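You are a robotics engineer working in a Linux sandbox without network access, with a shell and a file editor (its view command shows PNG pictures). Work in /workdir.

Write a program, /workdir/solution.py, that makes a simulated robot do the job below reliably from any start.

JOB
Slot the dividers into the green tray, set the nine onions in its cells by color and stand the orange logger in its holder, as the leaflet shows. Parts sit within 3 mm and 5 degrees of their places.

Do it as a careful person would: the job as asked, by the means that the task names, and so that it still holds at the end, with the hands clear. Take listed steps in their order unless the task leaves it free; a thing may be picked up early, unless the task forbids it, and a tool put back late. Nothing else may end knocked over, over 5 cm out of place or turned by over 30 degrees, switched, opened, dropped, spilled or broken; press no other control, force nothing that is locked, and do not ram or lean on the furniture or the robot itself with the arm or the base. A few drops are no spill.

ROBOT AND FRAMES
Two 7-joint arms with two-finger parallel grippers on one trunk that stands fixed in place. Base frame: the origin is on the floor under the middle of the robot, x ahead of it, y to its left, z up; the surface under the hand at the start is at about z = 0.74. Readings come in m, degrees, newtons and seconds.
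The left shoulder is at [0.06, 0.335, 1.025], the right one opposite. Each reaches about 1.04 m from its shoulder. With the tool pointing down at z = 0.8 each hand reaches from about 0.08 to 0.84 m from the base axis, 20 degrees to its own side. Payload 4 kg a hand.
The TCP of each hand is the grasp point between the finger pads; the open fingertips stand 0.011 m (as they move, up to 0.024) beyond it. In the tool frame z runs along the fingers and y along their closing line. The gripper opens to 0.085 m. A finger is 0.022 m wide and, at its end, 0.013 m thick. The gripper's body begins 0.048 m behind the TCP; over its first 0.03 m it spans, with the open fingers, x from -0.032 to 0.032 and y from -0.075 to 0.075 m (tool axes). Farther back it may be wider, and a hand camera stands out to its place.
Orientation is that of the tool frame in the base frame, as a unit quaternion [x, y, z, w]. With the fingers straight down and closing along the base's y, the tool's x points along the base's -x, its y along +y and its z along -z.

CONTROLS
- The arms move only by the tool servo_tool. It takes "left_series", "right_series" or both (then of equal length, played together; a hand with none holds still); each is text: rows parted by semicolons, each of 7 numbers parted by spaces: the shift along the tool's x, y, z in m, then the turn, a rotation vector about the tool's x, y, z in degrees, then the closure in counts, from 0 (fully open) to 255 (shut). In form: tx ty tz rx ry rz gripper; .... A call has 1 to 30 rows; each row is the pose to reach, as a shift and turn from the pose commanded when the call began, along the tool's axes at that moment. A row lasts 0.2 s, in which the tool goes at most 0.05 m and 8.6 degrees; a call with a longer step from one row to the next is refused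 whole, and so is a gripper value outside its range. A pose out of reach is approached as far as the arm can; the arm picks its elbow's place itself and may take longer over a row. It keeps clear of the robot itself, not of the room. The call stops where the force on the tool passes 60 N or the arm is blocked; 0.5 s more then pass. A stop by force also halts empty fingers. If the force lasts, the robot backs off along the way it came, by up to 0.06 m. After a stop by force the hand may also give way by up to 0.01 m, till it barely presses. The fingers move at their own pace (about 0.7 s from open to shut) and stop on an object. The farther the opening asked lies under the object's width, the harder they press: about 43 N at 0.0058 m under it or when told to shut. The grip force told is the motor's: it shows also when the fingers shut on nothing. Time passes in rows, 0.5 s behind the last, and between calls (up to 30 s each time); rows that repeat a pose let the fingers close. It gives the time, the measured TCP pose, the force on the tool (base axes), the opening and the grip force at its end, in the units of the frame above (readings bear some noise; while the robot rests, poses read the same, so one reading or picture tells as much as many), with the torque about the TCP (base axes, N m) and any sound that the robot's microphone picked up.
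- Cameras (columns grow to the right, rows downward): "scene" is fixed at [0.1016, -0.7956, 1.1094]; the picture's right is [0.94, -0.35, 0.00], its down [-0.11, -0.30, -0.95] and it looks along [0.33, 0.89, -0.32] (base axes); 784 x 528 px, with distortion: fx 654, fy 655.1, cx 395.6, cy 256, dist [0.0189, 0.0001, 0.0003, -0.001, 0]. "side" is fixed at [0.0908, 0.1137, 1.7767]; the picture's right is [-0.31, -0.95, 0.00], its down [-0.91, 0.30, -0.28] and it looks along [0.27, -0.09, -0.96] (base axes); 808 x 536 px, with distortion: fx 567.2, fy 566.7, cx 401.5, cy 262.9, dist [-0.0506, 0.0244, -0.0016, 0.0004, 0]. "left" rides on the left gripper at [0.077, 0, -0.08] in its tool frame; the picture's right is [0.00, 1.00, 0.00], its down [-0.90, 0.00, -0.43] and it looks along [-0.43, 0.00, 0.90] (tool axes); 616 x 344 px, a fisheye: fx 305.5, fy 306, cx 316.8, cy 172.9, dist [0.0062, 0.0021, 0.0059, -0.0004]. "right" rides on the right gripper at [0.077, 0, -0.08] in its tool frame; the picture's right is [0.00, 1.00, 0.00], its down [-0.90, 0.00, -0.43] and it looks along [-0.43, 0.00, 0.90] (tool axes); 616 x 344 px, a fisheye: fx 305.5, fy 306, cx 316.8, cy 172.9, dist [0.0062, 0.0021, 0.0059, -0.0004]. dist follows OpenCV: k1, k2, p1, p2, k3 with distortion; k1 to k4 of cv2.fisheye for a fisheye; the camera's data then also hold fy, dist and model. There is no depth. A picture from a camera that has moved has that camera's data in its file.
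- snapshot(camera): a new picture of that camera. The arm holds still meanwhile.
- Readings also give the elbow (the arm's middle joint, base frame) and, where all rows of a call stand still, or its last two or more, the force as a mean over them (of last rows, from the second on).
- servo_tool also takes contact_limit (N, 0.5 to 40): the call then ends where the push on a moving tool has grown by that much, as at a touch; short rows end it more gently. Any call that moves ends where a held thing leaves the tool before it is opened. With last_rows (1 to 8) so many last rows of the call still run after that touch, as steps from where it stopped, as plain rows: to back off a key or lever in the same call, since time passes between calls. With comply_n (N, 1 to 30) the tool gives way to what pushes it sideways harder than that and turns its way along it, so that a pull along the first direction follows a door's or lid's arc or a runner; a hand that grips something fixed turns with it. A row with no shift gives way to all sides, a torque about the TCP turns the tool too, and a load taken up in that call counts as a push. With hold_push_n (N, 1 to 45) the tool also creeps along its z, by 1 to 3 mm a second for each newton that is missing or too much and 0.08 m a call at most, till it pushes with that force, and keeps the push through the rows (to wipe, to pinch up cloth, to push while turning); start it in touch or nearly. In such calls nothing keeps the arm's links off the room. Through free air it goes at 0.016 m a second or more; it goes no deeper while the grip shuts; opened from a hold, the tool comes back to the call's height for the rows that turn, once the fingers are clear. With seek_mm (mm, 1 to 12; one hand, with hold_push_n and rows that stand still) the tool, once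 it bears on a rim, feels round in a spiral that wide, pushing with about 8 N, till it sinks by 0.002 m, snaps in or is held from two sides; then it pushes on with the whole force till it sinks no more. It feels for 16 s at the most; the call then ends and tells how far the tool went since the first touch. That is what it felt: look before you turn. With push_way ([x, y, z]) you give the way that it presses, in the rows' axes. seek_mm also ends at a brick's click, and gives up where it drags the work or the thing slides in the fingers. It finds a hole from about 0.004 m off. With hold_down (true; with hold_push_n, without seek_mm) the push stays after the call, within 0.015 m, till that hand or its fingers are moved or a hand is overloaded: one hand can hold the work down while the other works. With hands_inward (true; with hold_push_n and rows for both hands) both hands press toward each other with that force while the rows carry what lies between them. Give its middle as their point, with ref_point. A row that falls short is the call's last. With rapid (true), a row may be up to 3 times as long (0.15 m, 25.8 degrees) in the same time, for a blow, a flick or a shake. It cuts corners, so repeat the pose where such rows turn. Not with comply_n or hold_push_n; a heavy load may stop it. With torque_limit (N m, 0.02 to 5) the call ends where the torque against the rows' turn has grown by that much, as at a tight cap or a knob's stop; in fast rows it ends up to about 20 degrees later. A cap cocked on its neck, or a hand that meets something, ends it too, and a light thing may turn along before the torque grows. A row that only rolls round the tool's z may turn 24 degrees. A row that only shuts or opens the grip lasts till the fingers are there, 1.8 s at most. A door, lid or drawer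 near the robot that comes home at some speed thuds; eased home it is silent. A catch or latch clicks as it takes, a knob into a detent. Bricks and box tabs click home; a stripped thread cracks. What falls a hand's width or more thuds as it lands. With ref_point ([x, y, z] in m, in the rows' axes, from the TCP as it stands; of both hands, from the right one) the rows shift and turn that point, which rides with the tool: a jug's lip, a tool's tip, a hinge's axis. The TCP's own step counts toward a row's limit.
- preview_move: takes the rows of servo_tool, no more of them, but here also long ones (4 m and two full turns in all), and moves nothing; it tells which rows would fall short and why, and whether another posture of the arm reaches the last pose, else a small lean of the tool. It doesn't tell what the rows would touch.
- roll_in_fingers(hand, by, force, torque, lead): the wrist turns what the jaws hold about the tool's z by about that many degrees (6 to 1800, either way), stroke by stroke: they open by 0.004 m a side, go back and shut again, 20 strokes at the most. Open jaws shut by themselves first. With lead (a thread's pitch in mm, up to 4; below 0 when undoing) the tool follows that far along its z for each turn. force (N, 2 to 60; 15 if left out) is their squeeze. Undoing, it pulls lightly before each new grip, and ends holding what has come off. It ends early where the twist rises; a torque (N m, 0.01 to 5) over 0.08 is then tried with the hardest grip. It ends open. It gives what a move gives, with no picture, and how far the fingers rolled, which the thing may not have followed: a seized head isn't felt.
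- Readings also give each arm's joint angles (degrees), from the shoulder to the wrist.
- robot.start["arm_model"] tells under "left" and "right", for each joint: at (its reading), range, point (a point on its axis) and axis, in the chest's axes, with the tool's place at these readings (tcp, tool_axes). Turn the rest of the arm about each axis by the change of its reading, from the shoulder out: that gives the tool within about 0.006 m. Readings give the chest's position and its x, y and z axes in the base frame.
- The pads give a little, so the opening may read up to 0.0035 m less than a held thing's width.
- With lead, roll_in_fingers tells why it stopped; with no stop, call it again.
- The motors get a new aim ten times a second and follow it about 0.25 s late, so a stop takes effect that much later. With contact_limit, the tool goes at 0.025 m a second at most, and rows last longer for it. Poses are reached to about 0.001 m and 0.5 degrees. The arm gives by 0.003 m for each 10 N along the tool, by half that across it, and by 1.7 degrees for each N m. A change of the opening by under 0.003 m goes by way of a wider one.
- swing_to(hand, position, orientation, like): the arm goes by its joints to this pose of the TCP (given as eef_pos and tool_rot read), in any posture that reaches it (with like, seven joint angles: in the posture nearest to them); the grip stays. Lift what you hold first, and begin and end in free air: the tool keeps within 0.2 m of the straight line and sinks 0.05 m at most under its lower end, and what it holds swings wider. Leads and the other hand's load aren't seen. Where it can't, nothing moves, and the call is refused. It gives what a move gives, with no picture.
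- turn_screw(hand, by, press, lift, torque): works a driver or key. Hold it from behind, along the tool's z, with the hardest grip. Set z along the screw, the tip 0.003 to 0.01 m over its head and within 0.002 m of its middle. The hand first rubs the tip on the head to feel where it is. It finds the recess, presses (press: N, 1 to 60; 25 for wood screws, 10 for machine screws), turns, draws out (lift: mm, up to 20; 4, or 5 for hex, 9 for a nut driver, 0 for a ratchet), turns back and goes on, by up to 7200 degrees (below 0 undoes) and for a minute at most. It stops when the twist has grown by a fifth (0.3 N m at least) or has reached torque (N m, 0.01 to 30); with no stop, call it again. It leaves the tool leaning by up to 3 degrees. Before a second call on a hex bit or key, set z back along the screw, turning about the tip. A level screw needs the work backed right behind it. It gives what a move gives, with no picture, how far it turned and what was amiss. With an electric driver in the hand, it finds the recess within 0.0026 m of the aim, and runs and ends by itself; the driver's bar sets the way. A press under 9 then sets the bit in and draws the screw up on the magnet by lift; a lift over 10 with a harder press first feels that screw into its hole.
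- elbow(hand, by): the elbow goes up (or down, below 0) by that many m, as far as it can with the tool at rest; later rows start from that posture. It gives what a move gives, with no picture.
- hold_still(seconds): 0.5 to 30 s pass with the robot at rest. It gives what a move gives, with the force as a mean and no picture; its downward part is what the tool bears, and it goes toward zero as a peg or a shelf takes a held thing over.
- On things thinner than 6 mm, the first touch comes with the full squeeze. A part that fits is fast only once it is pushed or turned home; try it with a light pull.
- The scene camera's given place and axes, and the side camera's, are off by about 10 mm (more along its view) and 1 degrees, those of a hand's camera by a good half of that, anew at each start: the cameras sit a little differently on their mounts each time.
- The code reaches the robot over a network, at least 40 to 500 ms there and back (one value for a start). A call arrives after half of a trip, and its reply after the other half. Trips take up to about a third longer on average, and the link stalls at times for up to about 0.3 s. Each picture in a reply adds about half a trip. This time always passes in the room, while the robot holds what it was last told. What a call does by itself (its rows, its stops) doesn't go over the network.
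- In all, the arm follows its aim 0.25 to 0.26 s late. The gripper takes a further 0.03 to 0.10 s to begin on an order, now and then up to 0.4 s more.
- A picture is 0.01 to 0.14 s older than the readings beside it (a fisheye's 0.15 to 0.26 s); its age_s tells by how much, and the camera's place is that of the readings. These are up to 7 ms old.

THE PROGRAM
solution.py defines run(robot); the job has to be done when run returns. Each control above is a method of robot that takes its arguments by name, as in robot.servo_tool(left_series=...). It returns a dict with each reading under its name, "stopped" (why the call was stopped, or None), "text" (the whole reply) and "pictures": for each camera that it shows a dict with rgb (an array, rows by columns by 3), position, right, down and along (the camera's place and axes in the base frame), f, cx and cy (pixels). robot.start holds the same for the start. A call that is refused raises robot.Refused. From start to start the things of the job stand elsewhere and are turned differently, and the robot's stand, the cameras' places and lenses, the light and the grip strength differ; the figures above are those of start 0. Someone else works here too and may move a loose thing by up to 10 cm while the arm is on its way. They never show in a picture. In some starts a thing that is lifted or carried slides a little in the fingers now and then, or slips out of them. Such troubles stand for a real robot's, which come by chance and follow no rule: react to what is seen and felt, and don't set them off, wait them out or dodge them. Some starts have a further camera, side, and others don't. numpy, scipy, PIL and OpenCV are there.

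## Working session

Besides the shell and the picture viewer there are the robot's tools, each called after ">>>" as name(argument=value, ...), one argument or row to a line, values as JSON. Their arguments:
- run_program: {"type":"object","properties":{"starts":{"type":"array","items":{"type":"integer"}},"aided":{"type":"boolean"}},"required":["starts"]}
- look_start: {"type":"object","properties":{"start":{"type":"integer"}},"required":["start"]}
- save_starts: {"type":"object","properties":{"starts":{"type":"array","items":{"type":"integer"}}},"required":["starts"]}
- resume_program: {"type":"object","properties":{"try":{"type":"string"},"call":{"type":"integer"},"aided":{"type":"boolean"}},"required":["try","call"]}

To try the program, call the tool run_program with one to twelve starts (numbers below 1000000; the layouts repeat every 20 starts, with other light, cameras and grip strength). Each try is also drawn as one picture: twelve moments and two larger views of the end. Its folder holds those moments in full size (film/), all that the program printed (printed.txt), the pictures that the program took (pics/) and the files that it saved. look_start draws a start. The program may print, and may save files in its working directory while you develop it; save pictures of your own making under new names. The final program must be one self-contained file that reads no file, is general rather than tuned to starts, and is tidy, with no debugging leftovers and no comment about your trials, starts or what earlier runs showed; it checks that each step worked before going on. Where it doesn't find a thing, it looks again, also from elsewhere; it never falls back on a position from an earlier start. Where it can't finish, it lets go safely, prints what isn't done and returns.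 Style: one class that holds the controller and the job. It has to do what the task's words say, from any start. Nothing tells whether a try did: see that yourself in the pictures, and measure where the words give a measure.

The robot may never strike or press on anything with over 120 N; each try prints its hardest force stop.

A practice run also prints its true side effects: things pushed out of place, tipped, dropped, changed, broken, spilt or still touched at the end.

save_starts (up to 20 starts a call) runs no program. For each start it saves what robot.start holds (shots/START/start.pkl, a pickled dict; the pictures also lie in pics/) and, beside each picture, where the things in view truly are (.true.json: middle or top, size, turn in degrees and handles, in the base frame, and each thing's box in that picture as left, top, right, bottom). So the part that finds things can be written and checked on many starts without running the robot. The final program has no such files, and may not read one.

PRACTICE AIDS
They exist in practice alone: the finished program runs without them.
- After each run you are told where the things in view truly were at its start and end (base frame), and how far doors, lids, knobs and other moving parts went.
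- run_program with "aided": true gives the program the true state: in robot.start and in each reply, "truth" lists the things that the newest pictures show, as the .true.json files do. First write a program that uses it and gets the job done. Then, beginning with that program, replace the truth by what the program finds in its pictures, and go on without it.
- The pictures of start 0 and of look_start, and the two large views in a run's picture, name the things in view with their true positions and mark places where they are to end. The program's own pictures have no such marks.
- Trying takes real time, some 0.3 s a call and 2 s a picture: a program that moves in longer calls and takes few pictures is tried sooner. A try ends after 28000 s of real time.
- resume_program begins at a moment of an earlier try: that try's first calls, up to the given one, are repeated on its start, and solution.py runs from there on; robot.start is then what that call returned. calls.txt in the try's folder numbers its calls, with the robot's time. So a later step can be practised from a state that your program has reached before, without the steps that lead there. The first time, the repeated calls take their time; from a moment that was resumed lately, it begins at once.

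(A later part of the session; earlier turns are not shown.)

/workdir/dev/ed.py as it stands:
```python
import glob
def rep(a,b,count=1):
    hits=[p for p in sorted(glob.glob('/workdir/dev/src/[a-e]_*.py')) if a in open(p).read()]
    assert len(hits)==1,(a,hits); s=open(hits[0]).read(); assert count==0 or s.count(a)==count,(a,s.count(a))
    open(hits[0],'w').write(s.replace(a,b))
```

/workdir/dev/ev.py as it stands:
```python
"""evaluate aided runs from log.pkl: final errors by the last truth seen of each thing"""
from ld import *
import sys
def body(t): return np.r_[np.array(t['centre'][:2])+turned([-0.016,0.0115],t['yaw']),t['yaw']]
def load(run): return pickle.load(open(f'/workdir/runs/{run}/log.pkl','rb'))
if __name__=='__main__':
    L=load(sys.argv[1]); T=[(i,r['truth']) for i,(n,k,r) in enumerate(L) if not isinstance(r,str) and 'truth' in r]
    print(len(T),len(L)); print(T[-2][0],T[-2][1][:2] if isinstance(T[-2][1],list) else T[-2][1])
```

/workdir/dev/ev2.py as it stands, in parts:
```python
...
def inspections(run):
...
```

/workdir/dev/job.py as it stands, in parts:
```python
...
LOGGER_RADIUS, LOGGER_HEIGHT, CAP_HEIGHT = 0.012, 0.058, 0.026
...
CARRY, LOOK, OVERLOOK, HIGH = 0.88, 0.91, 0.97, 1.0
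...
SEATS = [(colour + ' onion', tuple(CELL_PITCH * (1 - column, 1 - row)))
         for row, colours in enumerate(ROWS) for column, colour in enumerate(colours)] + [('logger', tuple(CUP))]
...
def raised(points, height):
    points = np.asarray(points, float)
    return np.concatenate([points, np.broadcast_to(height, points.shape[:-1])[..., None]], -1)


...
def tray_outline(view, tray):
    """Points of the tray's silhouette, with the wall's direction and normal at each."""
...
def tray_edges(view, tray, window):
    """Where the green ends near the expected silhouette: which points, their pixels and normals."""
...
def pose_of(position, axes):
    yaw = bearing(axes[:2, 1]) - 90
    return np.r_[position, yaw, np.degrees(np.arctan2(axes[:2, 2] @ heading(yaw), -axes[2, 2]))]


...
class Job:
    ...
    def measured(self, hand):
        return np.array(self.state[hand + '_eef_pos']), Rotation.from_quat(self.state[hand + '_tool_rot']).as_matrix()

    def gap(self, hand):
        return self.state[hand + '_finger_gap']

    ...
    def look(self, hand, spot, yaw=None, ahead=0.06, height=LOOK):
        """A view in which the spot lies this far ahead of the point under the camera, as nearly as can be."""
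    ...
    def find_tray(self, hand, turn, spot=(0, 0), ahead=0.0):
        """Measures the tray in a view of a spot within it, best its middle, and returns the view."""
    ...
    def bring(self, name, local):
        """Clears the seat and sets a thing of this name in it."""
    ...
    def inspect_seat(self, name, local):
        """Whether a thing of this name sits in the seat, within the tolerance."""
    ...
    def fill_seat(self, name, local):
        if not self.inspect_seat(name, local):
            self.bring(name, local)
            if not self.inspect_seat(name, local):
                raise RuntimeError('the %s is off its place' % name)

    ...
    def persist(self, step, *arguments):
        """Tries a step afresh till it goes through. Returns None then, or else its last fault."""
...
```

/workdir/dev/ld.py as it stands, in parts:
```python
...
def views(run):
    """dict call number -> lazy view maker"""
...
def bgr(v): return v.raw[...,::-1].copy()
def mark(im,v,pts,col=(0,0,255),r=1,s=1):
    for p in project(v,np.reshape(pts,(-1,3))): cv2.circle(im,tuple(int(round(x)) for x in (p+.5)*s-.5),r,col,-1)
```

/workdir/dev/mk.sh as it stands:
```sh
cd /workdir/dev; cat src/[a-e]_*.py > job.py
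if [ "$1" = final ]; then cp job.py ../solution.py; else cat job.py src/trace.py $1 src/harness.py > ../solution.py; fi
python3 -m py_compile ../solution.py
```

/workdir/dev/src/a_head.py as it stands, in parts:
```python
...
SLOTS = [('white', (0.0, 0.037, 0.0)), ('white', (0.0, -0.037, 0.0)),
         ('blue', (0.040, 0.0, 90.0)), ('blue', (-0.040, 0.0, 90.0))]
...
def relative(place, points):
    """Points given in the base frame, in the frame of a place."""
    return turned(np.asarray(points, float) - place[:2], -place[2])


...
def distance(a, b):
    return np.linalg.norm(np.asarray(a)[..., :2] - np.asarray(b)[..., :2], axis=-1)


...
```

```bash
cd /workdir/runs; awk '/#221 /,/#319 /' 020_start123/trace.txt | cut -c1-210 | grep -v 'snap' | head -150
```

```text
      #221 l t465 [0.3293, 0.0941, 0.9085] F [-0.6, 0.0, 0.2] M [-0.01, 0.01, 0.01] gap 0.051 J [ 16  20 -32 114  15  50 -12] 
      = fit_tray([view], [  0.3677   0.1415 265.9827]) -> [[  0.3673   0.1415 265.9496], None]
    = find_upright_loggers(view, level) -> [<logger 0.5247 0.2219 z0.740 r0.0120>]
    = find_onions(view, level) -> [<brown 0.4358 0.0577 z0.745 r0.0237>, <white 0.4412 0.1364 z0.745 r0.0225>]
  < inspect_seat False
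  > bring(white onion, [0.08, 0.0])
    > choose(white onion, [0.08, 0.0])
    < choose <white 0.3920 -0.1823 z0.740 r0.0222>
    > take(<white 0.3920 -0.1823 z0.740 r0.0222>, <white 0.3616 0.0617 z0.745 r0.0238>)
      #223 l t469 [0.3295, 0.0943, 0.9086] F [0.09, 0.07, -0.31] M [0.02, -0.03, -0.01] gap 0.0849 J [ 16  20 -32 114  15  50 -12] 
      #224 l t472 [0.3798, -0.1603, 0.8795] F [0.6, -0.4, 0.2] M [0.03, 0.0, 0.02] gap 0.0849 J [ 42  49 -30  68  25  69 -13] 
      = find_upright_loggers(view, level) -> []
      = find_fallen_loggers(view, level) -> []
      = find_onions(view, level) -> [<brown 0.3725 -0.2542 z0.740 r0.0240>, <red 0.2776 -0.2072 z0.740 r0.0238>, <white 0.3922 -0.1821 z0.740 r0.0231>, <white 0.5256 -0.0902 z0.740 r0.0221>]
      > grasp(left, [  0.3922  -0.1821   0.7735 120.       0.    ], white onion, [ 0.3922 -0.1821  0.7595], 0.0461, 0.018)
        #226 l t474 [0.3798, -0.16, 0.8797] F [0.11, 0.04, 0.06] M [0.04, 0.04, -0.02] gap 0.0638 J [ 42  49 -30  68  25  69 -13] 
        #227 l t476 [0.3927, -0.1823, 0.8799] F [0.1, 0.1, -0.1] M [0.02, -0.04, 0.02] gap 0.0638 J [ 44  52 -30  61  25  72 -12] 
        #228 l t477 [0.3929, -0.183, 0.8127] F [0.2, -1.1, 0.2] M [0.0, 0.01, 0.0] gap 0.0638 J [ 44  57 -28  65  26  64 -13] 
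        #229 l t480 [0.3929, -0.1823, 0.7738] F [0.6, -0.7, 0.1] M [0.03, -0.04, 0.02] gap 0.0638 J [ 44  60 -28  67  28  60 -14] 
        #230 l t482 [0.3929, -0.1824, 0.774] F [-0.23, 0.18, 0.11] M [-0.04, 0.02, -0.02] gap 0.0459 J [ 44  60 -28  67  28  60 -14] 
        #231 l t484 [0.3924, -0.1821, 0.8033] F [0.0, 0.0, -0.3] M [0.02, 0.0, 0.0] gap 0.0459 J [ 44  58 -29  66  27  63 -14] 
        #232 l t486 [0.3932, -0.1829, 0.8793] F [0.9, -0.8, -0.9] M [0.02, 0.01, -0.02] gap 0.0459 J [ 44  52 -30  61  25  72 -12] 
    < take {cost=0.0 pick={cost=0.0 hand=left pose=[  0.3922  -0.1821   0.7735 120.       0.    ] thing=<white 0.3922 -0.1821 z0.740 r0.0231>} place={cost=0.0 hand=left pose=[  0.3616   0.0617   0.7785 494.9496
    > find_tray(left, 229.0)
      #233 l t490 [0.3122, 0.1956, 0.9109] F [0.0, -0.3, -0.4] M [0.0, 0.01, 0.02] gap 0.0452 J [ -2  11 -34 125   9  46   7] 
      = fit_tray([view], [  0.3673   0.1415 265.9496]) -> [[  0.3674   0.1415 265.8869], None]
    > lower(left, [  0.362    0.0614   0.7788 494.8869  -0.0575])
      #235 l t492 [0.361, 0.0601, 0.8784] F [-0.1, -0.1, -0.2] M [-0.01, 0.0, 0.0] gap 0.0452 J [ 19  29 -31 108  20  48 -16] 
      #236 l t494 [0.3619, 0.0611, 0.8385] F [0.0, 1.0, -0.3] M [-0.01, -0.01, -0.03] gap 0.0452 J [ 22  33 -28 111  23  42 -18] 
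      #237 l t500 [0.3617, 0.0609, 0.7772] F [-0.8, 0.7, 0.1] M [0.03, 0.02, 0.01] gap 0.0452 J [ 26  40 -23 114  28  32 -23] STOP row 26 (left hand): the force on the tool changed by as much as 
    < lower True
    > release(left, 0.005)
      #238 l t501 [0.3618, 0.0618, 0.7772] F [0.16, 0.02, 0.02] M [-0.02, -0.03, -0.01] gap 0.0515 J [ 26  40 -23 114  28  32 -22] 
      #239 l t503 [0.3612, 0.0617, 0.8124] F [-0.6, 0.2, 0.2] M [0.0, 0.01, 0.04] gap 0.0515 J [ 23  35 -26 112  25  38 -20] 
  > inspect_seat(white onion, [0.08, 0.0])
    > find_tray(left, 229.0, [0.08, 0.0], 0.03)
      #240 l t505 [0.3619, 0.0621, 0.8799] F [0.9, -0.4, -0.3] M [0.0, -0.01, 0.03] gap 0.0515 J [ 20  28 -30 108  19  48 -15] 
      #241 l t506 [0.3292, 0.0946, 0.9091] F [0.0, -0.8, -0.8] M [-0.03, 0.0, -0.02] gap 0.0515 J [ 15  20 -33 114  15  50 -11] 
      = fit_tray([view], [  0.3674   0.1415 265.8869]) -> [[  0.3672   0.1414 265.9562], None]
    = find_upright_loggers(view, level) -> [<logger 0.5245 0.2215 z0.740 r0.0120>]
    = find_onions(view, level) -> [<brown 0.4357 0.0576 z0.745 r0.0237>, <white 0.3654 0.0618 z0.745 r0.0229>, <white 0.4412 0.1361 z0.745 r0.0224>]
  < inspect_seat False
! fill_seat RuntimeError('the white onion is off its place')
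> fill_seat(white onion, [0.08, 0.0])
  > inspect_seat(white onion, [0.08, 0.0])
    > find_tray(left, 229.0, [0.08, 0.0], 0.03)
      #243 l t509 [0.3287, 0.096, 0.9103] F [-0.5, 0.2, -0.1] M [0.02, 0.0, 0.02] gap 0.0515 J [ 15  20 -33 114  14  50 -11] 
      = fit_tray([view], [  0.3672   0.1414 265.9562]) -> [[  0.3674   0.1416 265.94  ], None]
    = find_upright_loggers(view, level) -> [<logger 0.5249 0.2221 z0.740 r0.0120>]
    = find_onions(view, level) -> [<brown 0.4360 0.0578 z0.745 r0.0238>, <white 0.3655 0.0620 z0.745 r0.0230>, <white 0.4413 0.1364 z0.745 r0.0225>]
  < inspect_seat False
  > bring(white onion, [0.08, 0.0])
    > take(<white 0.3655 0.0620 z0.745 r0.0230>, <white 0.3617 0.0618 z0.745 r0.0238>)
      #245 l t515 [0.3287, 0.0958, 0.9102] F [-0.19, 0.0, -0.01] M [-0.02, -0.02, 0.02] gap 0.0851 J [ 14  20 -34 114  14  50 -10] 
      #246 l t519 [0.3432, 0.0461, 0.8794] F [0.0, -0.6, 0.9] M [-0.03, -0.02, 0.03] gap 0.0851 J [ 36  25 -12 109   7  46 -88] 
      = find_upright_loggers(view, level) -> []
      = find_fallen_loggers(view, level) -> []
      = find_onions(view, level) -> [<white 0.5251 -0.0909 z0.740 r0.0230>, <brown 0.4354 0.0568 z0.745 r0.0239>, <white 0.3650 0.0622 z0.745 r0.0224>]
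      > grasp(left, [  0.3617   0.0618   0.7785 576.94     0.    ], white onion, [0.365  0.0622 0.7645], 0.0449, 0.005)
        #248 l t524 [0.3432, 0.0462, 0.8796] F [0.04, -0.13, 0.14] M [0.04, -0.01, 0.02] gap 0.0505 J [ 36  25 -12 109   7  46 -88] 
        #249 l t525 [0.362, 0.0626, 0.8808] F [-0.5, -0.4, 0.6] M [-0.01, 0.0, -0.03] gap 0.0505 J [ 33  25 -12 109   7  47 -85] 
        #250 l t527 [0.3612, 0.0619, 0.8193] F [-0.3, -0.6, 0.7] M [0.01, -0.01, 0.0] gap 0.0505 J [ 35  32 -10 112   8  36 -86] 
        #251 l t530 [0.3622, 0.0618, 0.7781] F [-0.1, 0.2, 0.9] M [0.01, 0.04, -0.03] gap 0.0505 J [ 36  37  -8 114   9  30 -87] 
        #252 l t532 [0.3623, 0.0616, 0.7785] F [-0.07, -0.19, 0.12] M [0.01, 0.0, -0.02] gap 0.045 J [ 36  37  -8 114   9  30 -87] 
        #253 l t534 [0.3628, 0.0626, 0.8081] F [-0.3, 0.5, -0.6] M [0.03, 0.03, 0.0] gap 0.045 J [ 35  33  -9 113   8  34 -86] 
        #254 l t536 [0.362, 0.0618, 0.8802] F [0.1, -0.2, -1.0] M [0.01, 0.01, 0.02] gap 0.045 J [ 34  25 -10 109   6  46 -84] 
    < take {cost=15.5934 pick={cost=3.5934 hand=left pose=[  0.3617   0.0618   0.7785 576.94     0.    ] thing=<white 0.3650 0.0622 z0.745 r0.0224>} place={cost=0.0 hand=left pose=[  0.3047  -0.0821   0.7735 12
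    > lower(left, [  0.3035  -0.08     0.7731 120.       0.0725])
      #255 l t540 [0.3034, -0.0795, 0.8804] F [0.2, -0.1, 0.4] M [0.02, 0.05, 0.02] gap 0.045 J [ 37  38 -36  94  25  57 -21] 
      #256 l t541 [0.3035, -0.0795, 0.8331] F [-0.8, 0.2, -0.1] M [-0.04, 0.01, -0.01] gap 0.045 J [ 38  42 -33  97  28  50 -23] 
      #257 l t547 [0.3034, -0.0802, 0.7734] F [-0.5, 0.0, 0.0] M [0.0, 0.03, -0.02] gap 0.045 J [ 41  47 -29  99  32  42 -26] STOP row 25 (left hand): the force on the tool changed by as much as 
    < lower True
    > release(left, 0.018)
      #258 l t548 [0.3035, -0.0802, 0.7734] F [-0.13, 0.1, 0.39] M [-0.02, 0.0, 0.03] gap 0.0626 J [ 41  47 -29  99  32  42 -26] 
      #259 l t550 [0.3042, -0.0806, 0.8087] F [0.8, 0.3, -0.4] M [0.01, 0.0, -0.01] gap 0.0626 J [ 40  44 -31  98  29  47 -24] 
    > choose(white onion, [0.08, 0.0])
    < choose <white 0.3047 -0.0821 z0.740 r0.0224>
    > take(<white 0.3047 -0.0821 z0.740 r0.0224>, <white 0.3617 0.0618 z0.745 r0.0238>)
      #260 l t552 [0.3042, -0.0806, 0.8086] F [0.02, 0.08, -0.3] M [-0.01, 0.04, -0.03] gap 0.0851 J [ 40  44 -31  98  29  47 -24] 
      #261 l t554 [0.3035, -0.0804, 0.8804] F [0.1, -0.1, -0.6] M [-0.01, -0.01, -0.01] gap 0.0851 J [ 38  38 -34  94  24  56 -20] 
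      #262 l t555 [0.2925, -0.0586, 0.8805] F [-0.1, -0.1, -0.5] M [0.0, 0.03, 0.01] gap 0.0851 J [ 36  35 -35  99  24  54 -21] 
      = find_upright_loggers(view, level) -> []
      = find_fallen_loggers(view, level) -> []
      = find_onions(view, level) -> [<white 0.3055 -0.0823 z0.740 r0.0224>]
      > grasp(left, [  0.3055  -0.0823   0.7735 120.       0.    ], white onion, [ 0.3055 -0.0823  0.7595], 0.0448, 0.018)
        #264 l t557 [0.2925, -0.0586, 0.8802] F [0.0, 0.3, 0.1] M [-0.01, -0.03, 0.02] gap 0.0633 J [ 36  35 -35  99  24  54 -21] 
        #265 l t559 [0.3064, -0.0812, 0.8801] F [0.3, -0.5, -0.4] M [0.03, -0.03, 0.01] gap 0.0633 J [ 38  38 -34  93  24  57 -20] 
        #266 l t561 [0.3056, -0.0827, 0.8142] F [-0.6, 0.2, 0.5] M [0.01, 0.01, 0.0] gap 0.0633 J [ 39  44 -32  97  29  48 -24] 
        #267 l t564 [0.3045, -0.0826, 0.7726] F [-1.0, 0.7, 0.0] M [0.03, 0.01, 0.02] gap 0.0633 J [ 41  47 -29  98  32  42 -26] 
        #268 l t565 [0.3046, -0.0827, 0.773] F [-0.05, 0.07, 0.35] M [0.0, -0.03, -0.01] gap 0.045 J [ 41  47 -29  98  32  43 -26] 
        #269 l t567 [0.3063, -0.0832, 0.8035] F [0.1, -0.2, -0.4] M [-0.01, -0.01, 0.0] gap 0.045 J [ 40  45 -31  97  30  47 -24] 
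        #270 l t569 [0.3065, -0.0841, 0.8788] F [-0.5, 0.2, -1.4] M [0.03, 0.02, -0.01] gap 0.045 J [ 38  38 -34  93  25  57 -20] 
    < take {cost=0.0 pick={cost=0.0 hand=left pose=[  0.3055  -0.0823   0.7735 120.       0.    ] thing=<white 0.3055 -0.0823 z0.740 r0.0224>} place={cost=0.0 hand=left pose=[  0.3617   0.0618   0.7785 494.94  
    > find_tray(left, 229.0)
      #271 l t572 [0.3128, 0.1959, 0.9087] F [0.1, -0.4, -0.1] M [0.02, -0.02, 0.0] gap 0.045 J [ -4  12 -37 125  10  46   6] 
      = fit_tray([view], [  0.3674   0.1416 265.94  ]) -> [[  0.368    0.1422 266.4264], None]
    > lower(left, [  0.3628   0.0625   0.7776 495.4264   0.0571])
      #273 l t575 [0.3621, 0.0617, 0.8801] F [0.2, -1.0, -0.7] M [-0.02, -0.02, -0.01] gap 0.045 J [ 18  29 -32 108  20  49 -16] 
      #274 l t577 [0.3618, 0.0626, 0.8368] F [-0.4, 0.2, -0.6] M [0.01, -0.04, 0.03] gap 0.045 J [ 20  33 -30 111  24  42 -19] 
      #275 l t582 [0.3635, 0.0634, 0.7781] F [-0.5, 0.1, -0.3] M [-0.01, 0.01, -0.01] gap 0.045 J [ 24  40 -24 114  28  33 -24] STOP row 24 (left hand): the force on the tool changed by as much as 
    < lower True
    > release(left, 0.005)
      #276 l t583 [0.3635, 0.0634, 0.778] F [0.32, 0.0, 0.27] M [0.02, 0.03, -0.03] gap 0.0495 J [ 24  40 -24 114  28  33 -24] 
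      #277 l t585 [0.3631, 0.0636, 0.8134] F [0.5, 1.6, 0.5] M [0.0, -0.01, 0.02] gap 0.0495 J [ 23  36 -27 112  26  38 -21] 
  > inspect_seat(white onion, [0.08, 0.0])
    > find_tray(left, 229.0, [0.08, 0.0], 0.03)
      #278 l t587 [0.3621, 0.0626, 0.8798] F [-0.6, 0.4, -0.1] M [-0.02, 0.01, 0.06] gap 0.0495 J [ 19  29 -31 108  20  49 -16] 
      #279 l t589 [0.3298, 0.0943, 0.9099] F [0.0, 1.4, 1.4] M [-0.03, -0.02, 0.0] gap 0.0495 J [ 15  21 -34 114  16  50 -12] 
      = fit_tray([view], [  0.368    0.1422 266.4264]) -> [[  0.3674   0.1416 265.9201], None]
    = find_upright_loggers(view, level) -> [<logger 0.5248 0.2219 z0.740 r0.0120>]
    = find_onions(view, level) -> [<brown 0.4360 0.0578 z0.745 r0.0237>, <white 0.3639 0.0634 z0.745 r0.0226>, <white 0.4414 0.1365 z0.745 r0.0225>]
  < inspect_seat False
! fill_seat RuntimeError('the white onion is off its place')
> fill_seat(white onion, [0.08, 0.0])
  > inspect_seat(white onion, [0.08, 0.0])
    > find_tray(left, 229.0, [0.08, 0.0], 0.03)
      #281 l t593 [0.3283, 0.095, 0.9098] F [0.5, 0.2, -0.1] M [0.03, 0.0, 0.0] gap 0.0495 J [ 14  20 -34 114  15  50 -12] 
      = fit_tray([view], [  0.3674   0.1416 265.9201]) -> [[  0.3675   0.1413 265.9316], None]
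    = find_upright_loggers(view, level) -> [<logger 0.5250 0.2217 z0.740 r0.0120>]
    = find_onions(view, level) -> [<brown 0.4362 0.0573 z0.745 r0.0238>, <white 0.3639 0.0631 z0.745 r0.0226>, <white 0.4415 0.1361 z0.745 r0.0225>]
  < inspect_seat False
  > bring(white onion, [0.08, 0.0])
    > take(<white 0.3639 0.0631 z0.745 r0.0226>, <white 0.3618 0.0615 z0.745 r0.0238>)
      #283 l t599 [0.3283, 0.0949, 0.9097] F [0.08, -0.14, 0.06] M [0.03, -0.03, -0.01] gap 0.0854 J [ 14  20 -34 114  15  50 -12] 
      #284 l t602 [0.3421, 0.0466, 0.8793] F [-0.5, 0.6, -0.1] M [0.03, 0.0, 0.01] gap 0.0854 J [ 36  25 -12 109   7  46 -89] 
      = find_upright_loggers(view, level) -> []
      = find_fallen_loggers(view, level) -> []
      = find_onions(view, level) -> [<white 0.5252 -0.0910 z0.740 r0.0229>, <brown 0.4354 0.0565 z0.745 r0.0238>, <white 0.3634 0.0631 z0.745 r0.0224>]
      > grasp(left, [  0.3618   0.0615   0.7785 576.9316   0.    ], white onion, [0.3634 0.0631 0.7645], 0.0447, 0.005)
        #286 l t608 [0.342, 0.0466, 0.8793] F [0.08, -0.01, -0.18] M [0.0, 0.03, -0.03] gap 0.0494 J [ 36  25 -12 109   7  46 -89] 
        #287 l t609 [0.3611, 0.0611, 0.8797] F [-0.3, -0.3, -0.3] M [-0.03, 0.0, 0.01] gap 0.0494 J [ 33  26 -12 108   7  47 -85] 
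        #288 l t611 [0.3616, 0.0609, 0.8188] F [-0.2, 0.0, -0.1] M [-0.02, 0.01, -0.04] gap 0.0494 J [ 34  32 -10 112   9  36 -87] 
        #289 l t614 [0.3616, 0.0616, 0.7783] F [0.4, 0.6, 0.5] M [-0.01, 0.02, 0.0] gap 0.0494 J [ 36  37  -8 114  10  30 -88] 
        #290 l t616 [0.3616, 0.0616, 0.7786] F [0.09, -0.23, 0.21] M [0.01, -0.03, -0.01] gap 0.0461 J [ 36  37  -8 114  10  30 -88] 
        #291 l t618 [0.3617, 0.0606, 0.8083] F [0.2, -0.1, -0.5] M [0.0, 0.03, -0.01] gap 0.0461 J [ 35  33  -9 113   9  34 -87] 
        #292 l t620 [0.3614, 0.0612, 0.8802] F [-0.5, -0.1, -0.7] M [0.02, -0.02, 0.02] gap 0.0461 J [ 33  26 -12 108   7  47 -86] 
    < take {cost=12.9922 pick={cost=0.9922 hand=left pose=[  0.3618   0.0615   0.7785 576.9316   0.    ] thing=<white 0.3634 0.0631 z0.745 r0.0224>} place={cost=0.0 hand=left pose=[  0.3047  -0.0821   0.7735 12
    > lower(left, [  0.3035  -0.0801   0.7733 120.      -0.036 ])
      #293 l t624 [0.3027, -0.0805, 0.8798] F [0.6, -0.2, -0.8] M [0.03, 0.03, 0.0] gap 0.0461 J [ 36  38 -37  94  26  57 -22] 
      #294 l t625 [0.3029, -0.0799, 0.8335] F [0.1, -0.5, -0.6] M [0.01, -0.02, 0.03] gap 0.0461 J [ 38  42 -34  97  29  51 -24] 
      #295 l t631 [0.3033, -0.0807, 0.7738] F [0.3, -0.2, 0.0] M [0.02, -0.02, 0.02] gap 0.0461 J [ 41  47 -30  99  33  43 -27] STOP row 24 (left hand): the force on the tool changed by as much as 
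    < lower True
    > release(left, 0.018)
      #296 l t632 [0.3032, -0.0807, 0.7738] F [-0.09, 0.06, -0.14] M [0.04, -0.03, 0.0] gap 0.0631 J [ 41  47 -30  99  33  43 -27] 
      #297 l t634 [0.3025, -0.0804, 0.8087] F [0.5, 0.3, 0.1] M [0.02, 0.02, 0.02] gap 0.0631 J [ 39  44 -32  98  30  47 -25] 
    > choose(white onion, [0.08, 0.0])
    < choose <white 0.3047 -0.0821 z0.740 r0.0224>
    > take(<white 0.3047 -0.0821 z0.740 r0.0224>, <white 0.3618 0.0615 z0.745 r0.0238>)
      #298 l t635 [0.3025, -0.0805, 0.8088] F [0.01, -0.19, -0.07] M [-0.02, 0.04, 0.0] gap 0.0855 J [ 39  44 -32  98  30  47 -25] 
      #299 l t637 [0.3041, -0.0806, 0.881] F [0.5, 0.3, 0.1] M [-0.04, -0.01, 0.0] gap 0.0855 J [ 37  38 -36  94  25  57 -21] 
```

```bash
cd /workdir/dev; export OMP_NUM_THREADS=1; grep -n -B3 -A2 'fit_tray.*-> None' ../runs/020_start142/trace.txt | cut -c1-170; cat > t34.py <<'E'
from ev import *
ims=[]
for run,n,tray in (('020_start150',82,[0.5494,0.1429,268.24]),('020_start150',94,[0.5494,0.1429,268.24])):
    out,get=views(run); v=get(n); tray=np.array(tray)
    idx,found,_,w=tray_edges(v,tray,3); print(np.bincount(idx//40,minlength=4),np.bincount(idx[w==1]//40,minlength=4))
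    im=cv2.resize(bgr(v),None,fx=2,fy=2); im[cv2.resize(v.usable,None,fx=2,fy=2)<.5]//=2
    mark(im,v,tray_outline(v,tray)[0],(0,0,255),1,2)
    for p in found: cv2.circle(im,tuple(int(x) for x in p*2),3,(255,0,0),1)
    ims.append(im)
cv2.imwrite('../view/a.png',np.vstack(ims))
E
python3 t34.py
cat > t35.py <<'E'
from ev import *
R=[]
for run in sys.argv[1:]:
    run=os.path.basename(run); K=inspections(run)[-10:]; L=load(run)
    tray=np.mean([k.tray for k in K],0); sd=np.std([k.tray for k in K],0)
    D=[[] for s in SLOTS]
    for k in K:
        for t in L[k.snaps[-1]][2]['truth']:
            if 'divider' in t['name']:
                loc=relative(tray,t['centre'][:2])
                for i,(c,s) in enumerate(SLOTS):
                    if c in t['name'] and distance(loc,s)<.01: D[i].append(1e3*(loc-s[:2]))
    D=np.array([np.mean(d,0) for d in D]); R.append(D); print(run,sd*[1e3,1e3,1],D.round(1).tolist())
print(np.mean(R,0).round(2))
E
python3 t35.py ../runs/020_* ../runs/019_*
```

```text
194-  > find_tray(left, 180.0, [ 0.    -0.037], 0.1025)
195-    #98 l t232 [0.5008, -0.0182, 0.9083] F [-0.3, 0.3, -0.3] M [0.0, -0.02, -0.02] gap 0.0039 J [ 33  41 -10  73   7  67 -46] 
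196-    #99 snap left
197:    = fit_tray([view], [0.4759 0.0181 2.1469]) -> None
198-    = search_tray([view], array) -> [0.476  0.018  2.1469]
199:    = fit_tray([view], [0.476  0.018  2.1469]) -> None
200-    #100 l t236 [0.4621, 0.0277, 0.9696] F [-0.2, -0.4, 0.1] M [0.0, 0.02, -0.01] gap 0.0039 J [ 23  32 -23  80  13  70 -10] 
201-    #101 snap left
[ 5  0 40 21] [ 5  0 40 21]
[ 7  3 40 24] [ 7  3 40 24]Traceback (most recent call last):
  File "/workdir/dev/t35.py", line 4, in <module>
    run=os.path.basename(run); K=inspections(run)[-10:]; L=load(run)
                                 ^^^^^^^^^^^
NameError: name 'inspections' is not defined
```

View /workdir/view/a.png

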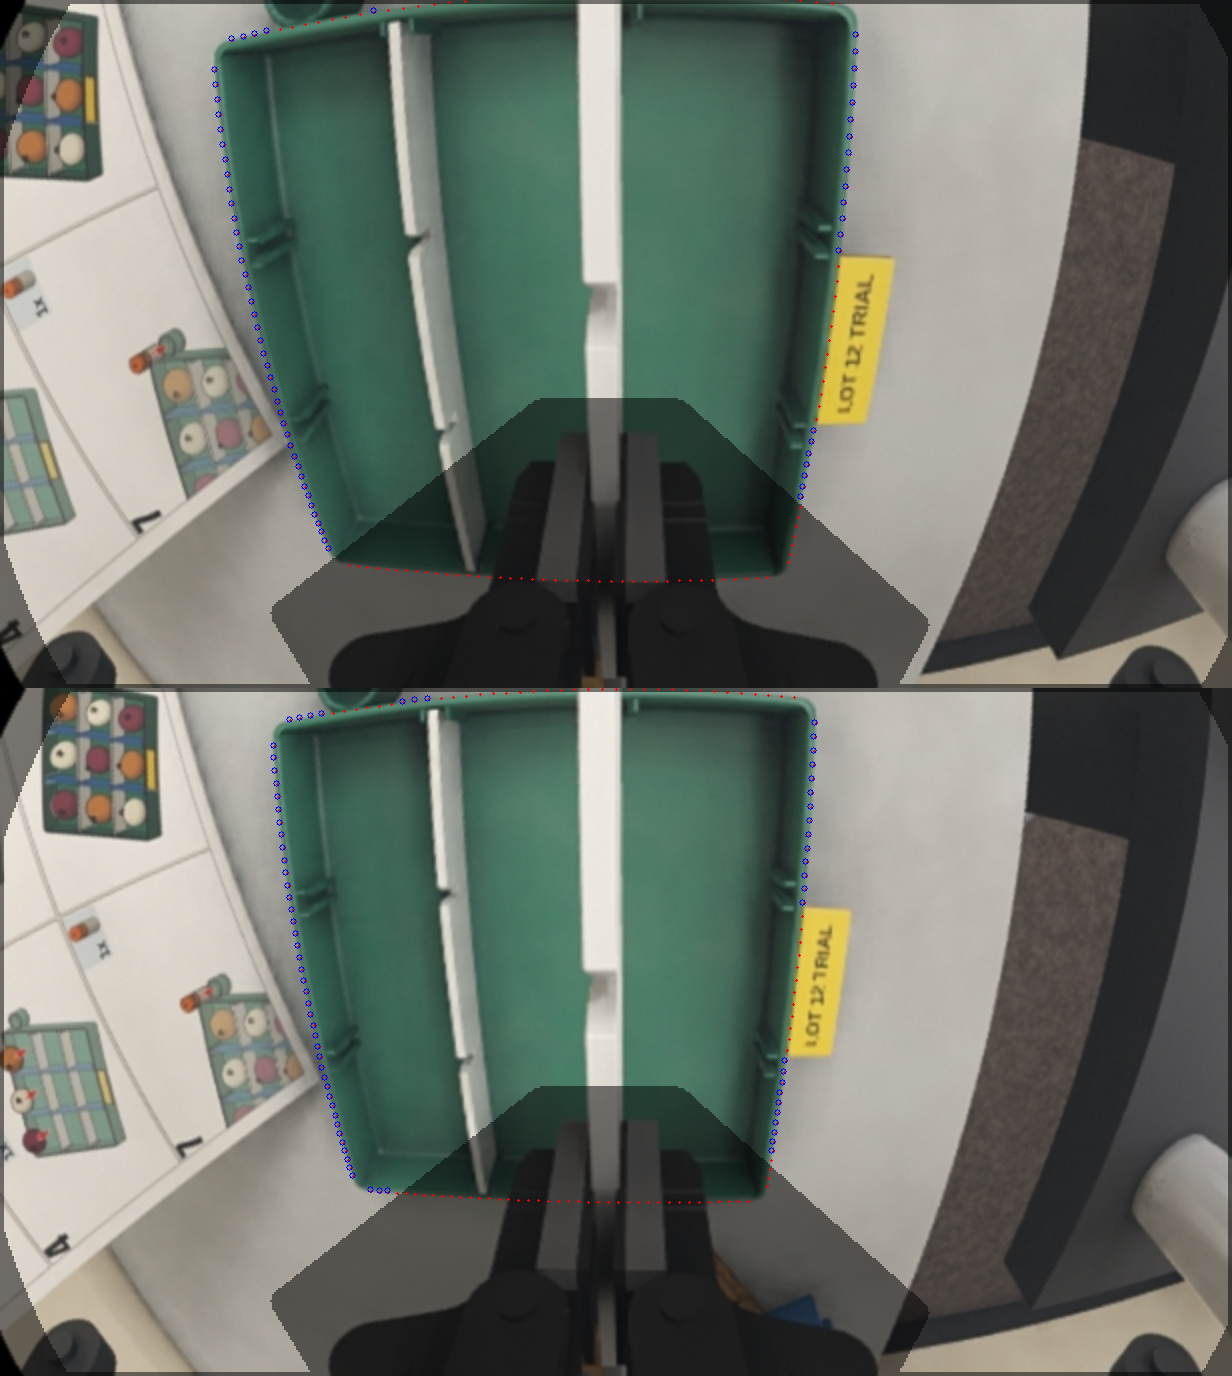

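```bash
cd /workdir/dev; export OMP_NUM_THREADS=1; sed -i 's/from ev import/from ev2 import/' t35.py; python3 t35.py ../runs/020_* ../runs/019_* 2>&1 | tail -25
```

```text
020_start123 [0.2238 0.2498 0.0335] [[-0.5, 0.1], [-0.3, 0.9], [-0.7, -0.2], [0.0, 0.2]]
020_start140 [0.2107 0.5522 0.0803] [[0.3, 0.4], [0.3, 0.3], [0.8, -0.0], [-0.2, -0.3]]
020_start142 [0.1814 0.1833 0.0581] [[-0.1, 0.7], [-0.3, 0.7], [0.3, -0.0], [0.3, 1.4]]
020_start144 [0.3894 0.3226 0.043 ] [[-0.4, -0.0], [-0.3, 0.6], [-0.7, 0.6], [-0.0, -0.0]]
020_start147 [0.098  0.275  0.0393] [[-0.4, 0.3], [0.4, 0.1], [0.5, -0.0], [0.4, 0.4]]
020_start149 [0.3311 0.2238 0.0335] [[-0.6, -0.6], [-0.1, 0.6], [-0.4, 0.2], [-0.3, -0.3]]
020_start150 [0.28   0.4604 0.0339] [[-0.4, 0.3], [-0.0, 0.2], [-0.2, 0.5], [-0.2, -0.0]]
020_start155 [0.2449 0.2145 0.0289] [[0.2, -0.3], [-0.1, -0.3], [0.6, -0.4], [0.5, -0.1]]
019_start104 [0.423  0.4961 0.097 ] [[0.2, 0.8], [0.2, 0.4], [-0.2, 0.5], [0.4, 0.7]]
019_start105 [0.1803 0.5269 0.044 ] [[0.3, -0.8], [1.0, 0.0], [0.3, -0.1], [0.2, 0.4]]
019_start107 [0.2156 0.6242 0.0877] [[0.7, 0.9], [-0.0, 0.8], [0.4, 1.3], [0.2, 0.4]]
019_start108 [0.3523 0.6074 0.145 ] [[1.0, -0.4], [0.3, -0.4], [0.1, -0.3], [1.1, 0.4]]
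019_start116 [0.3437 0.13   0.0666] [[1.5, 0.3], [0.8, 0.3], [1.6, 0.4], [1.6, 0.2]]
019_start119 [0.3231 0.6325 0.0282] [[0.0, -0.3], [-0.1, -0.6], [0.1, -0.3], [-0.1, -0.6]]
019_start123 [0.5021 0.808  0.1837] [[0.4, 0.4], [0.4, 0.2], [-0.1, 1.0], [0.6, 0.6]]
019_start137 [0.325  0.6986 0.1023] [[0.1, 0.4], [0.2, -0.6], [0.2, -0.5], [1.2, -0.7]]
[[0.14 0.12]
 [0.15 0.21]
 [0.16 0.17]
 [0.35 0.17]]
```

```bash
cd /workdir/runs; for f in $(grep -l 'slipped out' */trace.txt); do echo "== $f"; n=$(grep -n 'slipped out' $f | cut -d: -f1 | awk 'NR==1||$1>p+4{print}{p=$1}'); for k in $n; do sed -n "$((k-4)),${k}p" $f | sed 's/ M \[.*\] gap/ gap/; s/J \[.*\]//' | cut -c1-150; echo; done; done 2>&1 | head -150
```

```text
== 007_start3/trace.txt
    #99 l t204 [0.3887, 0.462, 0.7834] F [-0.4, 0.1, -0.2] gap 0.0202  
    #100 l t205 [0.3888, 0.462, 0.7835] F [-0.27, 0.04, 0.13] gap 0.0038  
    #101 l t207 [0.3894, 0.4616, 0.8142] F [-0.1, -0.3, -0.2] gap 0.0038  
    #102 l t210 [0.3897, 0.4618, 0.8799] F [-0.4, 0.4, 0.0] gap 0.0002  STOP stopped in row 7 (left hand): the held thing left the tool; the commanded
  ! grasp RuntimeError('the blue divider slipped out of the fingers')

  File "solution.py", line 576, in follow
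    self.check_hold(hand)
    ~~~~~~~~~~~~~~~^^^^^^
  File "solution.py", line 590, in check_hold
    raise RuntimeError('the %s slipped out of the fingers' % lost.name)

== 009_start14/trace.txt
    #106 l t220 [0.4447, 0.4371, 0.7838] F [0.3, -1.3, 0.3] gap 0.0196  
    #107 l t222 [0.4448, 0.4371, 0.784] F [-0.19, -0.47, 0.18] gap 0.0038  
    #108 snap left
    #109 l t225 [0.4451, 0.4355, 0.8134] F [0.7, 0.2, 0.4] gap 0.0003  STOP row 7 (left hand): the held thing left the tool; the commanded p
  ! grasp RuntimeError('the blue divider slipped out of the fingers')

== 015_start7/trace.txt
    #1286 l t2877 [0.7743, 0.3302, 0.8033] F [0.3, 1.0, -0.6] gap 0.042  
    #1287 l t2878 [0.7743, 0.3302, 0.8037] F [0.14, -0.04, 0.2] gap 0.0233  
    #1288 l t2880 [0.7755, 0.3309, 0.8344] F [-0.4, 0.3, -0.6] gap 0.0233  
    #1289 l t2882 [0.7749, 0.3309, 0.8799] F [-0.7, 0.7, -0.6] gap 0.0003  
  ! grasp RuntimeError('the logger slipped out of the fingers')

  File "solution.py", line 697, in follow
    self.check_hold(hand)
    ~~~~~~~~~~~~~~~^^^^^^
  File "solution.py", line 703, in check_hold
    raise RuntimeError('the %s slipped out of the fingers' % lost.name)

== 016_start14/trace.txt
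    #106 l t280 [0.4453, 0.4356, 0.8239] F [-0.1, -0.6, 0.2] gap 0.0196  
    #107 l t282 [0.4465, 0.4356, 0.7831] F [-0.2, 0.3, -0.4] gap 0.0196  
    #108 l t284 [0.4463, 0.4357, 0.7834] F [-0.1, -0.14, -0.11] gap 0.0041  
    #109 l t286 [0.4464, 0.4365, 0.8143] F [-0.4, 0.5, -0.4] gap 0.0  
  ! grasp RuntimeError('the blue divider slipped out of the fingers')

        #426 l t961 [0.3074, -0.2838, 0.8794] F [0.2, 0.5, -0.2] gap 0.0237  
    < take {cost=98.5563 pick={cost=6.9862 hand=left pose=[  0.3063  -0.2842   0.7699 370.      20.    ] thing=<logger 0.3127 -0.2831 z0.740 r0.0120 l
    > lower(left, [  0.3656  -0.1357   0.7912 205.0041 -69.9002])
      #427 l t963 [0.3165, -0.2604, 0.8787] F [0.8, -0.1, -0.6] gap 0.0002  STOP row 7 (left hand): the held thing left the tool; the commanded p
    ! lower RuntimeError('the logger slipped out of the fingers')

== 016_start17/trace.txt
    #45 l t134 [0.4837, 0.3041, 0.7834] F [-0.6, -0.1, -0.8] gap 0.0199  
    #46 l t136 [0.4838, 0.3041, 0.7836] F [0.05, -0.05, -0.03] gap 0.0036  
    #47 l t138 [0.4834, 0.3037, 0.8142] F [0.4, -0.7, -0.3] gap 0.0036  
    #48 l t140 [0.4836, 0.3039, 0.8803] F [0.0, 0.9, 0.6] gap 0.0  STOP row 7 (left hand): the held thing left the tool; the commanded p
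  ! grasp RuntimeError('the white divider slipped out of the fingers')

== 020_start142/trace.txt
    #46 l t126 [0.4426, 0.3286, 0.8237] F [0.5, -0.6, -0.2] gap 0.0198  
    #47 l t129 [0.4421, 0.3296, 0.7834] F [0.6, -0.7, -0.4] gap 0.0198  
    #48 l t131 [0.4423, 0.3295, 0.7837] F [0.12, -0.01, -0.04] gap 0.0041  
    #49 l t133 [0.4428, 0.3291, 0.814] F [0.2, -0.1, -0.5] gap 0.0  STOP row 7 (left hand): the held thing left the tool; the commanded p
  ! grasp RuntimeError('the white divider slipped out of the fingers')

== 020_start147/trace.txt
    #46 l t130 [0.4984, 0.3304, 0.8245] F [-0.4, 0.1, 0.6] gap 0.0202  
    #47 l t133 [0.4991, 0.3308, 0.785] F [0.1, -0.7, 0.3] gap 0.0202  
    #48 l t134 [0.4991, 0.3308, 0.7851] F [0.1, -0.02, 0.05] gap 0.004  
    #49 l t137 [0.4986, 0.3309, 0.8142] F [0.7, 0.0, -0.2] gap 0.0  STOP row 7 (left hand): the held thing left the tool; the commanded p
  ! grasp RuntimeError('the white divider slipped out of the fingers')
```

```bash
cd /workdir/dev; cp -r src src_v2; cat > e1.py <<'E'
from ed import rep
rep("self.find_tray(hand, local[2], local[:2], half - 0.015)","self.find_tray(hand, local[2], local[:2], half)")
rep("view = self.look(hand, place, place[2], ahead, LOOK + 0.015 * attempt)",
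    "view = self.look(hand, place, place[2], ahead + 0.005 * attempt, LOOK + 0.015 * attempt)")
rep("""# How far a thing may seem off its place; the slots and the cup hold theirs closer than they can be measured.
ONION_TOLERANCE, DIVIDER_TOLERANCE, LOGGER_TOLERANCE = 0.0022, 0.004, 0.006
""","""# How far an onion may seem off its place when it has just been set, and at the last look.
ONION_TOLERANCES = (0.002, 0.0026)
# The slots and the cup hold their things closer than these can be measured.
DIVIDER_TOLERANCE, LOGGER_TOLERANCE = 0.004, 0.006
""")
rep("def inspect_seat(self, name, local):","def inspect_seat(self, name, local, tolerance):")
rep("""                tolerance = LOGGER_TOLERANCE if name == 'logger' else ONION_TOLERANCE
""","")
rep("""    def fill_seat(self, name, local):
        if not self.inspect_seat(name, local):
            self.bring(name, local)
            if not self.inspect_seat(name, local):
""","""    def fill_seat(self, name, local, onion_tolerance):
        tolerance = LOGGER_TOLERANCE if name == 'logger' else onion_tolerance
        if not self.inspect_seat(name, local, tolerance):
            self.bring(name, local)
            if not self.inspect_seat(name, local, tolerance):
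""")
rep("""            for last_round in (False, True):
                for name, local in SEATS:
                    fault = self.persist(self.fill_seat, name, local)
                    if fault and last_round:
                        print('Not done: the %s at %.0f, %.0f mm in the tray; %s.'
                              % (name, *np.multiply(local, 1000), fault))
""","""            for tolerance in ONION_TOLERANCES:
                faults = [self.persist(self.fill_seat, *seat, tolerance) for seat in SEATS]
            for (name, (x, y)), fault in zip(SEATS, faults):
                if fault:
                    print('Not done: the %s at %.0f, %.0f mm in the tray; %s.' % (name, 1000 * x, 1000 * y, fault))
""")
rep("except (RuntimeError, self.robot.Refused) as error:","except (RuntimeError, ValueError, self.robot.Refused) as error:")
E
python3 e1.py; sh mk.sh; awk 'length>120{print FILENAME":"FNR": "length": "$0}' src/[a-e]_*.py
cat > unused.py <<'E'
import ast,collections
src=open('job.py').read(); t=ast.parse(src)
loads=collections.Counter(n.id for n in ast.walk(t) if isinstance(n,ast.Name) and isinstance(n.ctx,ast.Load))
attrs=collections.Counter(n.attr for n in ast.walk(t) if isinstance(n,ast.Attribute) and isinstance(n.ctx,ast.Load))
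for n in t.body:
    names=[]
    if isinstance(n,ast.FunctionDef): names=[n.name]
    if isinstance(n,ast.Assign): names=[m.id for tg in n.targets for m in ast.walk(tg) if isinstance(m,ast.Name)]
    if isinstance(n,(ast.Import,ast.ImportFrom)): names=[a.asname or a.name for a in n.names]
    for x in names:
        if not loads[x]: print('unused global',x)
    if isinstance(n,ast.ClassDef):
        for m in n.body:
            if isinstance(m,ast.FunctionDef) and not attrs[m.name]: print('unused method',m.name)
for f in ast.walk(t):
    if isinstance(f,ast.FunctionDef):
        L={n.id for n in ast.walk(f) if isinstance(n,ast.Name) and isinstance(n.ctx,ast.Load)}
        S={n.id for n in ast.walk(f) if isinstance(n,ast.Name) and isinstance(n.ctx,ast.Store)}|{a.arg for a in f.args.args}
        for x in S-L-{'_','self'}: print('unused local',f.name,x)
for n in ast.walk(t):
    if isinstance(n,ast.Call) and getattr(n.func,'id','')=='SimpleNamespace':
        for k in n.keywords:
            if not attrs[k.arg]: print('unused field',k.arg)
    if isinstance(n,ast.Attribute) and isinstance(n.ctx,ast.Store) and not attrs[n.attr]: print('unused attr',n.attr)
E
python3 unused.py; cat x3.py x4.py | head -70
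```

```text
src/b_vision.py:388: 121:         rings = [raised(values[:2] + values[2] * normals, centre[2] + end * (CAP_HEIGHT / 2 - 0.001)) for end in (-1, 1)]
src/e_job.py:65: 121:                                           offset=(point - position) @ axes * [1, 0, 1], pitch=pose_of(position, axes)[4],
unused method __init__
unused global run
def EXPERIMENT(j):
    j.find_things(); j.take_turn('left'); j.leaflet = fit_leaflet(j.views, j.leaflet)
    def drop(hand, pose, h, name, spot, tilt=0, turn=0):
        j.glide(hand, pose + [0, 0, h, turn, tilt]); j.held[hand] = None; j.set_gap(hand, j.gap(hand) + 0.012); j.robot.hold_still(seconds=3); j.rise(hand)
        j.set_gap(hand, 0.085); j.look(hand, spot, pose[3], 0.10)
        T = [t for t in _LOG[-1][2]['truth'] if name in t['name']]
        t = min(T, key=lambda t: distance(t['centre'], spot)); _say('DROP', name, h, tilt, np.round((t['centre'] - np.r_[spot, TABLE]) * 1e3), {k: v for k, v in t.items() if k not in ('name', 'centre', 'box', 'size')})
        return t
    j.take_turn('left')
    for colour, h in (('white', 0.03), ('blue', 0.03), ('white', 0.03), ('blue', 0.03), ('blue', 0.05), ('white', 0.05), ('blue', 0.10), ('white', 0.10), ('blue', 0.10), ('white', 0.10)):
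        try:
            place = j.find_divider('left', colour); pose = np.r_[place[:2], 0.784, place[2], 0]
            j.grasp('left', pose, 'divider', np.r_[place[:2], RACK_FLOOR], 0.004, 0.02); drop('left', pose, h, colour + ' divider', place[:2])
        except RuntimeError: j.rise('left')
    spot = next(s for v in j.views for s in find_loggers(v))
    for h, tilt in ((0.03, 0), (0.03, 0), (0.05, 0), (0.03, -25), (0.03, -25)):
        pose = j.logger_stances(spot)['left', 0][1]; seen = find_loggers(j.look('left', spot, pose[3], 0.04))
        if not seen: break
        spot = pose[:2] = seen[0]; j.grasp('left', pose, 'logger', np.r_[spot, TABLE], 0.024, 0.04); t = drop('left', pose, h, 'logger', spot, tilt); spot = np.array(t['centre'][:2])
    for yaw in (-60, 0, 60): j.look('left', spot, pose[3] + yaw, 0.05)

def EXPERIMENT(j):
    rng = np.random.default_rng(int(abs(j.state['left_eef_pos'][0]) * 1e4))
    def P(*a):
        f = j.persist(*a)
        if f: print('FAULT', a[0].__name__, a[1:] if a[0].__name__ != 'find_things' else '', f)
    P(j.find_things, [j.view(h, j.state['pictures'][h]) for h in HANDS])
    _say('### put back')
    j.take_divider('left', 'white'); j.find_tray('left', np.array(SLOTS[0][1]) + j.handier('left', j.tray), 0.1); j.let_go()
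    for slot in SLOTS: P(j.fill_slot, *slot)
    _say('### press'); j.press_divider('left', SLOTS[3][1])
    _say('### drops')
    for name, local in (('red onion', SEATS[0][1]), ('white onion', SEATS[1][1]), ('brown onion', SEATS[4][1])):
        seat = j.seat(name, local)
        for _ in range(4):
            things = [t for t in j.things if t.name == name and t.level == TABLE and j.direct_moves(j.stances(t), j.stances(seat))]
            move = things and j.take(things[0], seat)
            if move: break
        if not move or move.place.thing is not seat: j.let_go(); continue
        h = move.pick.hand; off = turned(rng.uniform(-1, 1, 2) * [0.013, 0.010], j.tray[2])
        pose = j.holding_at(h, seat.grip + np.r_[off, 0.033], move.place.pose[3])
        j.travel(h, at_height(pose, CARRY)); j.glide(h, pose); j.release(h, 0.018); j.rise(h)
    _say('### push tray')
    edge = border(*(TRAY_HALF + 0.02), 0.001)[::6]; old = j.tray.copy()
    def clear(d):
        pts = raised(placed(old, edge) + 0.06 * heading(d), TABLE); j.tray = np.array([5, 5, 0.]); t = j.things; j.things = [x for x in t if x.level == TABLE]
        r = min(j.room(pts).min(), pts[:, 0].min() - 0.22); j.tray = old; j.things = t; return r
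    d = max(range(0, 360, 15), key=clear); c = placed(old, SEATS[7][1]); h = hand_for(c)
    pose = np.r_[c, FLOOR + 0.012 + 0.024, j.facing(h, c), 0]
    j.set_gap(h, 0); j.travel(h, at_height(pose, CARRY)); j.feel(h, pose, 5, 0.004)
    j.glide(h, pose + np.r_[0.075 * heading(d), 0, 0, 0], 0.005); j.glide(h, pose + np.r_[0.065 * heading(d), 0, 0, 0], 0.005); j.rise(h); j.set_gap(h, 0.085)
    for seat in SEATS[:9]: P(j.fill_seat, *seat)
    for k in range(2):
        _say('### topple')
        if k:
            j.inspect_seat(*SEATS[9]); guess = j.occupant(j.seat(*SEATS[9]))
        else: guess = j.find_loose('logger')[0]
        move = None
        for _ in range(3):
            move = move or j.take(guess, j.seat(*SEATS[9]))
        h = move.pick.hand
        spots = SPARE_SPOTS[(j.room(raised(SPARE_SPOTS, TABLE)) > 0.09) & (SPARE_SPOTS[:, 1] * SIDE[h] > -0.1)]
        while True:
            spot = spots[rng.integers(len(spots))]
            pose = j.holding_at(h, np.r_[spot, TABLE + 0.052], rng.uniform(0, 360), -35 - j.held[h].pitch)
            if np.isfinite(j.strain(h, pose[None])[0]): break
        j.travel(h, at_height(pose, CARRY)); j.glide(h, pose); j.release(h, 0.04); j.rise(h)
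        P(j.fill_seat, *SEATS[9])
    for seat in SEATS: P(j.fill_seat, *seat)
    P(j.park)
```

```bash
cd /workdir/dev; cat > e2.py <<'E'
from ed import rep
rep("""        rings = [raised(values[:2] + values[2] * normals, centre[2] + end * (CAP_HEIGHT / 2 - 0.001)) for end in (-1, 1)]
""","""        ring = values[:2] + values[2] * normals
        rings = [raised(ring, centre[2] + end * (CAP_HEIGHT / 2 - 0.001)) for end in (-1, 1)]
""")
rep("""        self.held[hand] = SimpleNamespace(name=name, width=width, slack=slack, origin=pose,
                                          offset=(point - position) @ axes * [1, 0, 1], pitch=pose_of(position, axes)[4],
                                          least_gap=self.gap(hand) / 2, balls=np.reshape(balls, (-1, 4)))
""","""        self.held[hand] = SimpleNamespace(name=name, width=width, slack=slack, least_gap=self.gap(hand) / 2,
                                          origin=pose, offset=(point - position) @ axes * [1, 0, 1],
                                          pitch=pose_of(position, axes)[4], balls=np.reshape(balls, (-1, 4)))
""")
E
python3 e2.py; sh mk.sh; awk 'length>120' job.py
```

```text
(no output)
```

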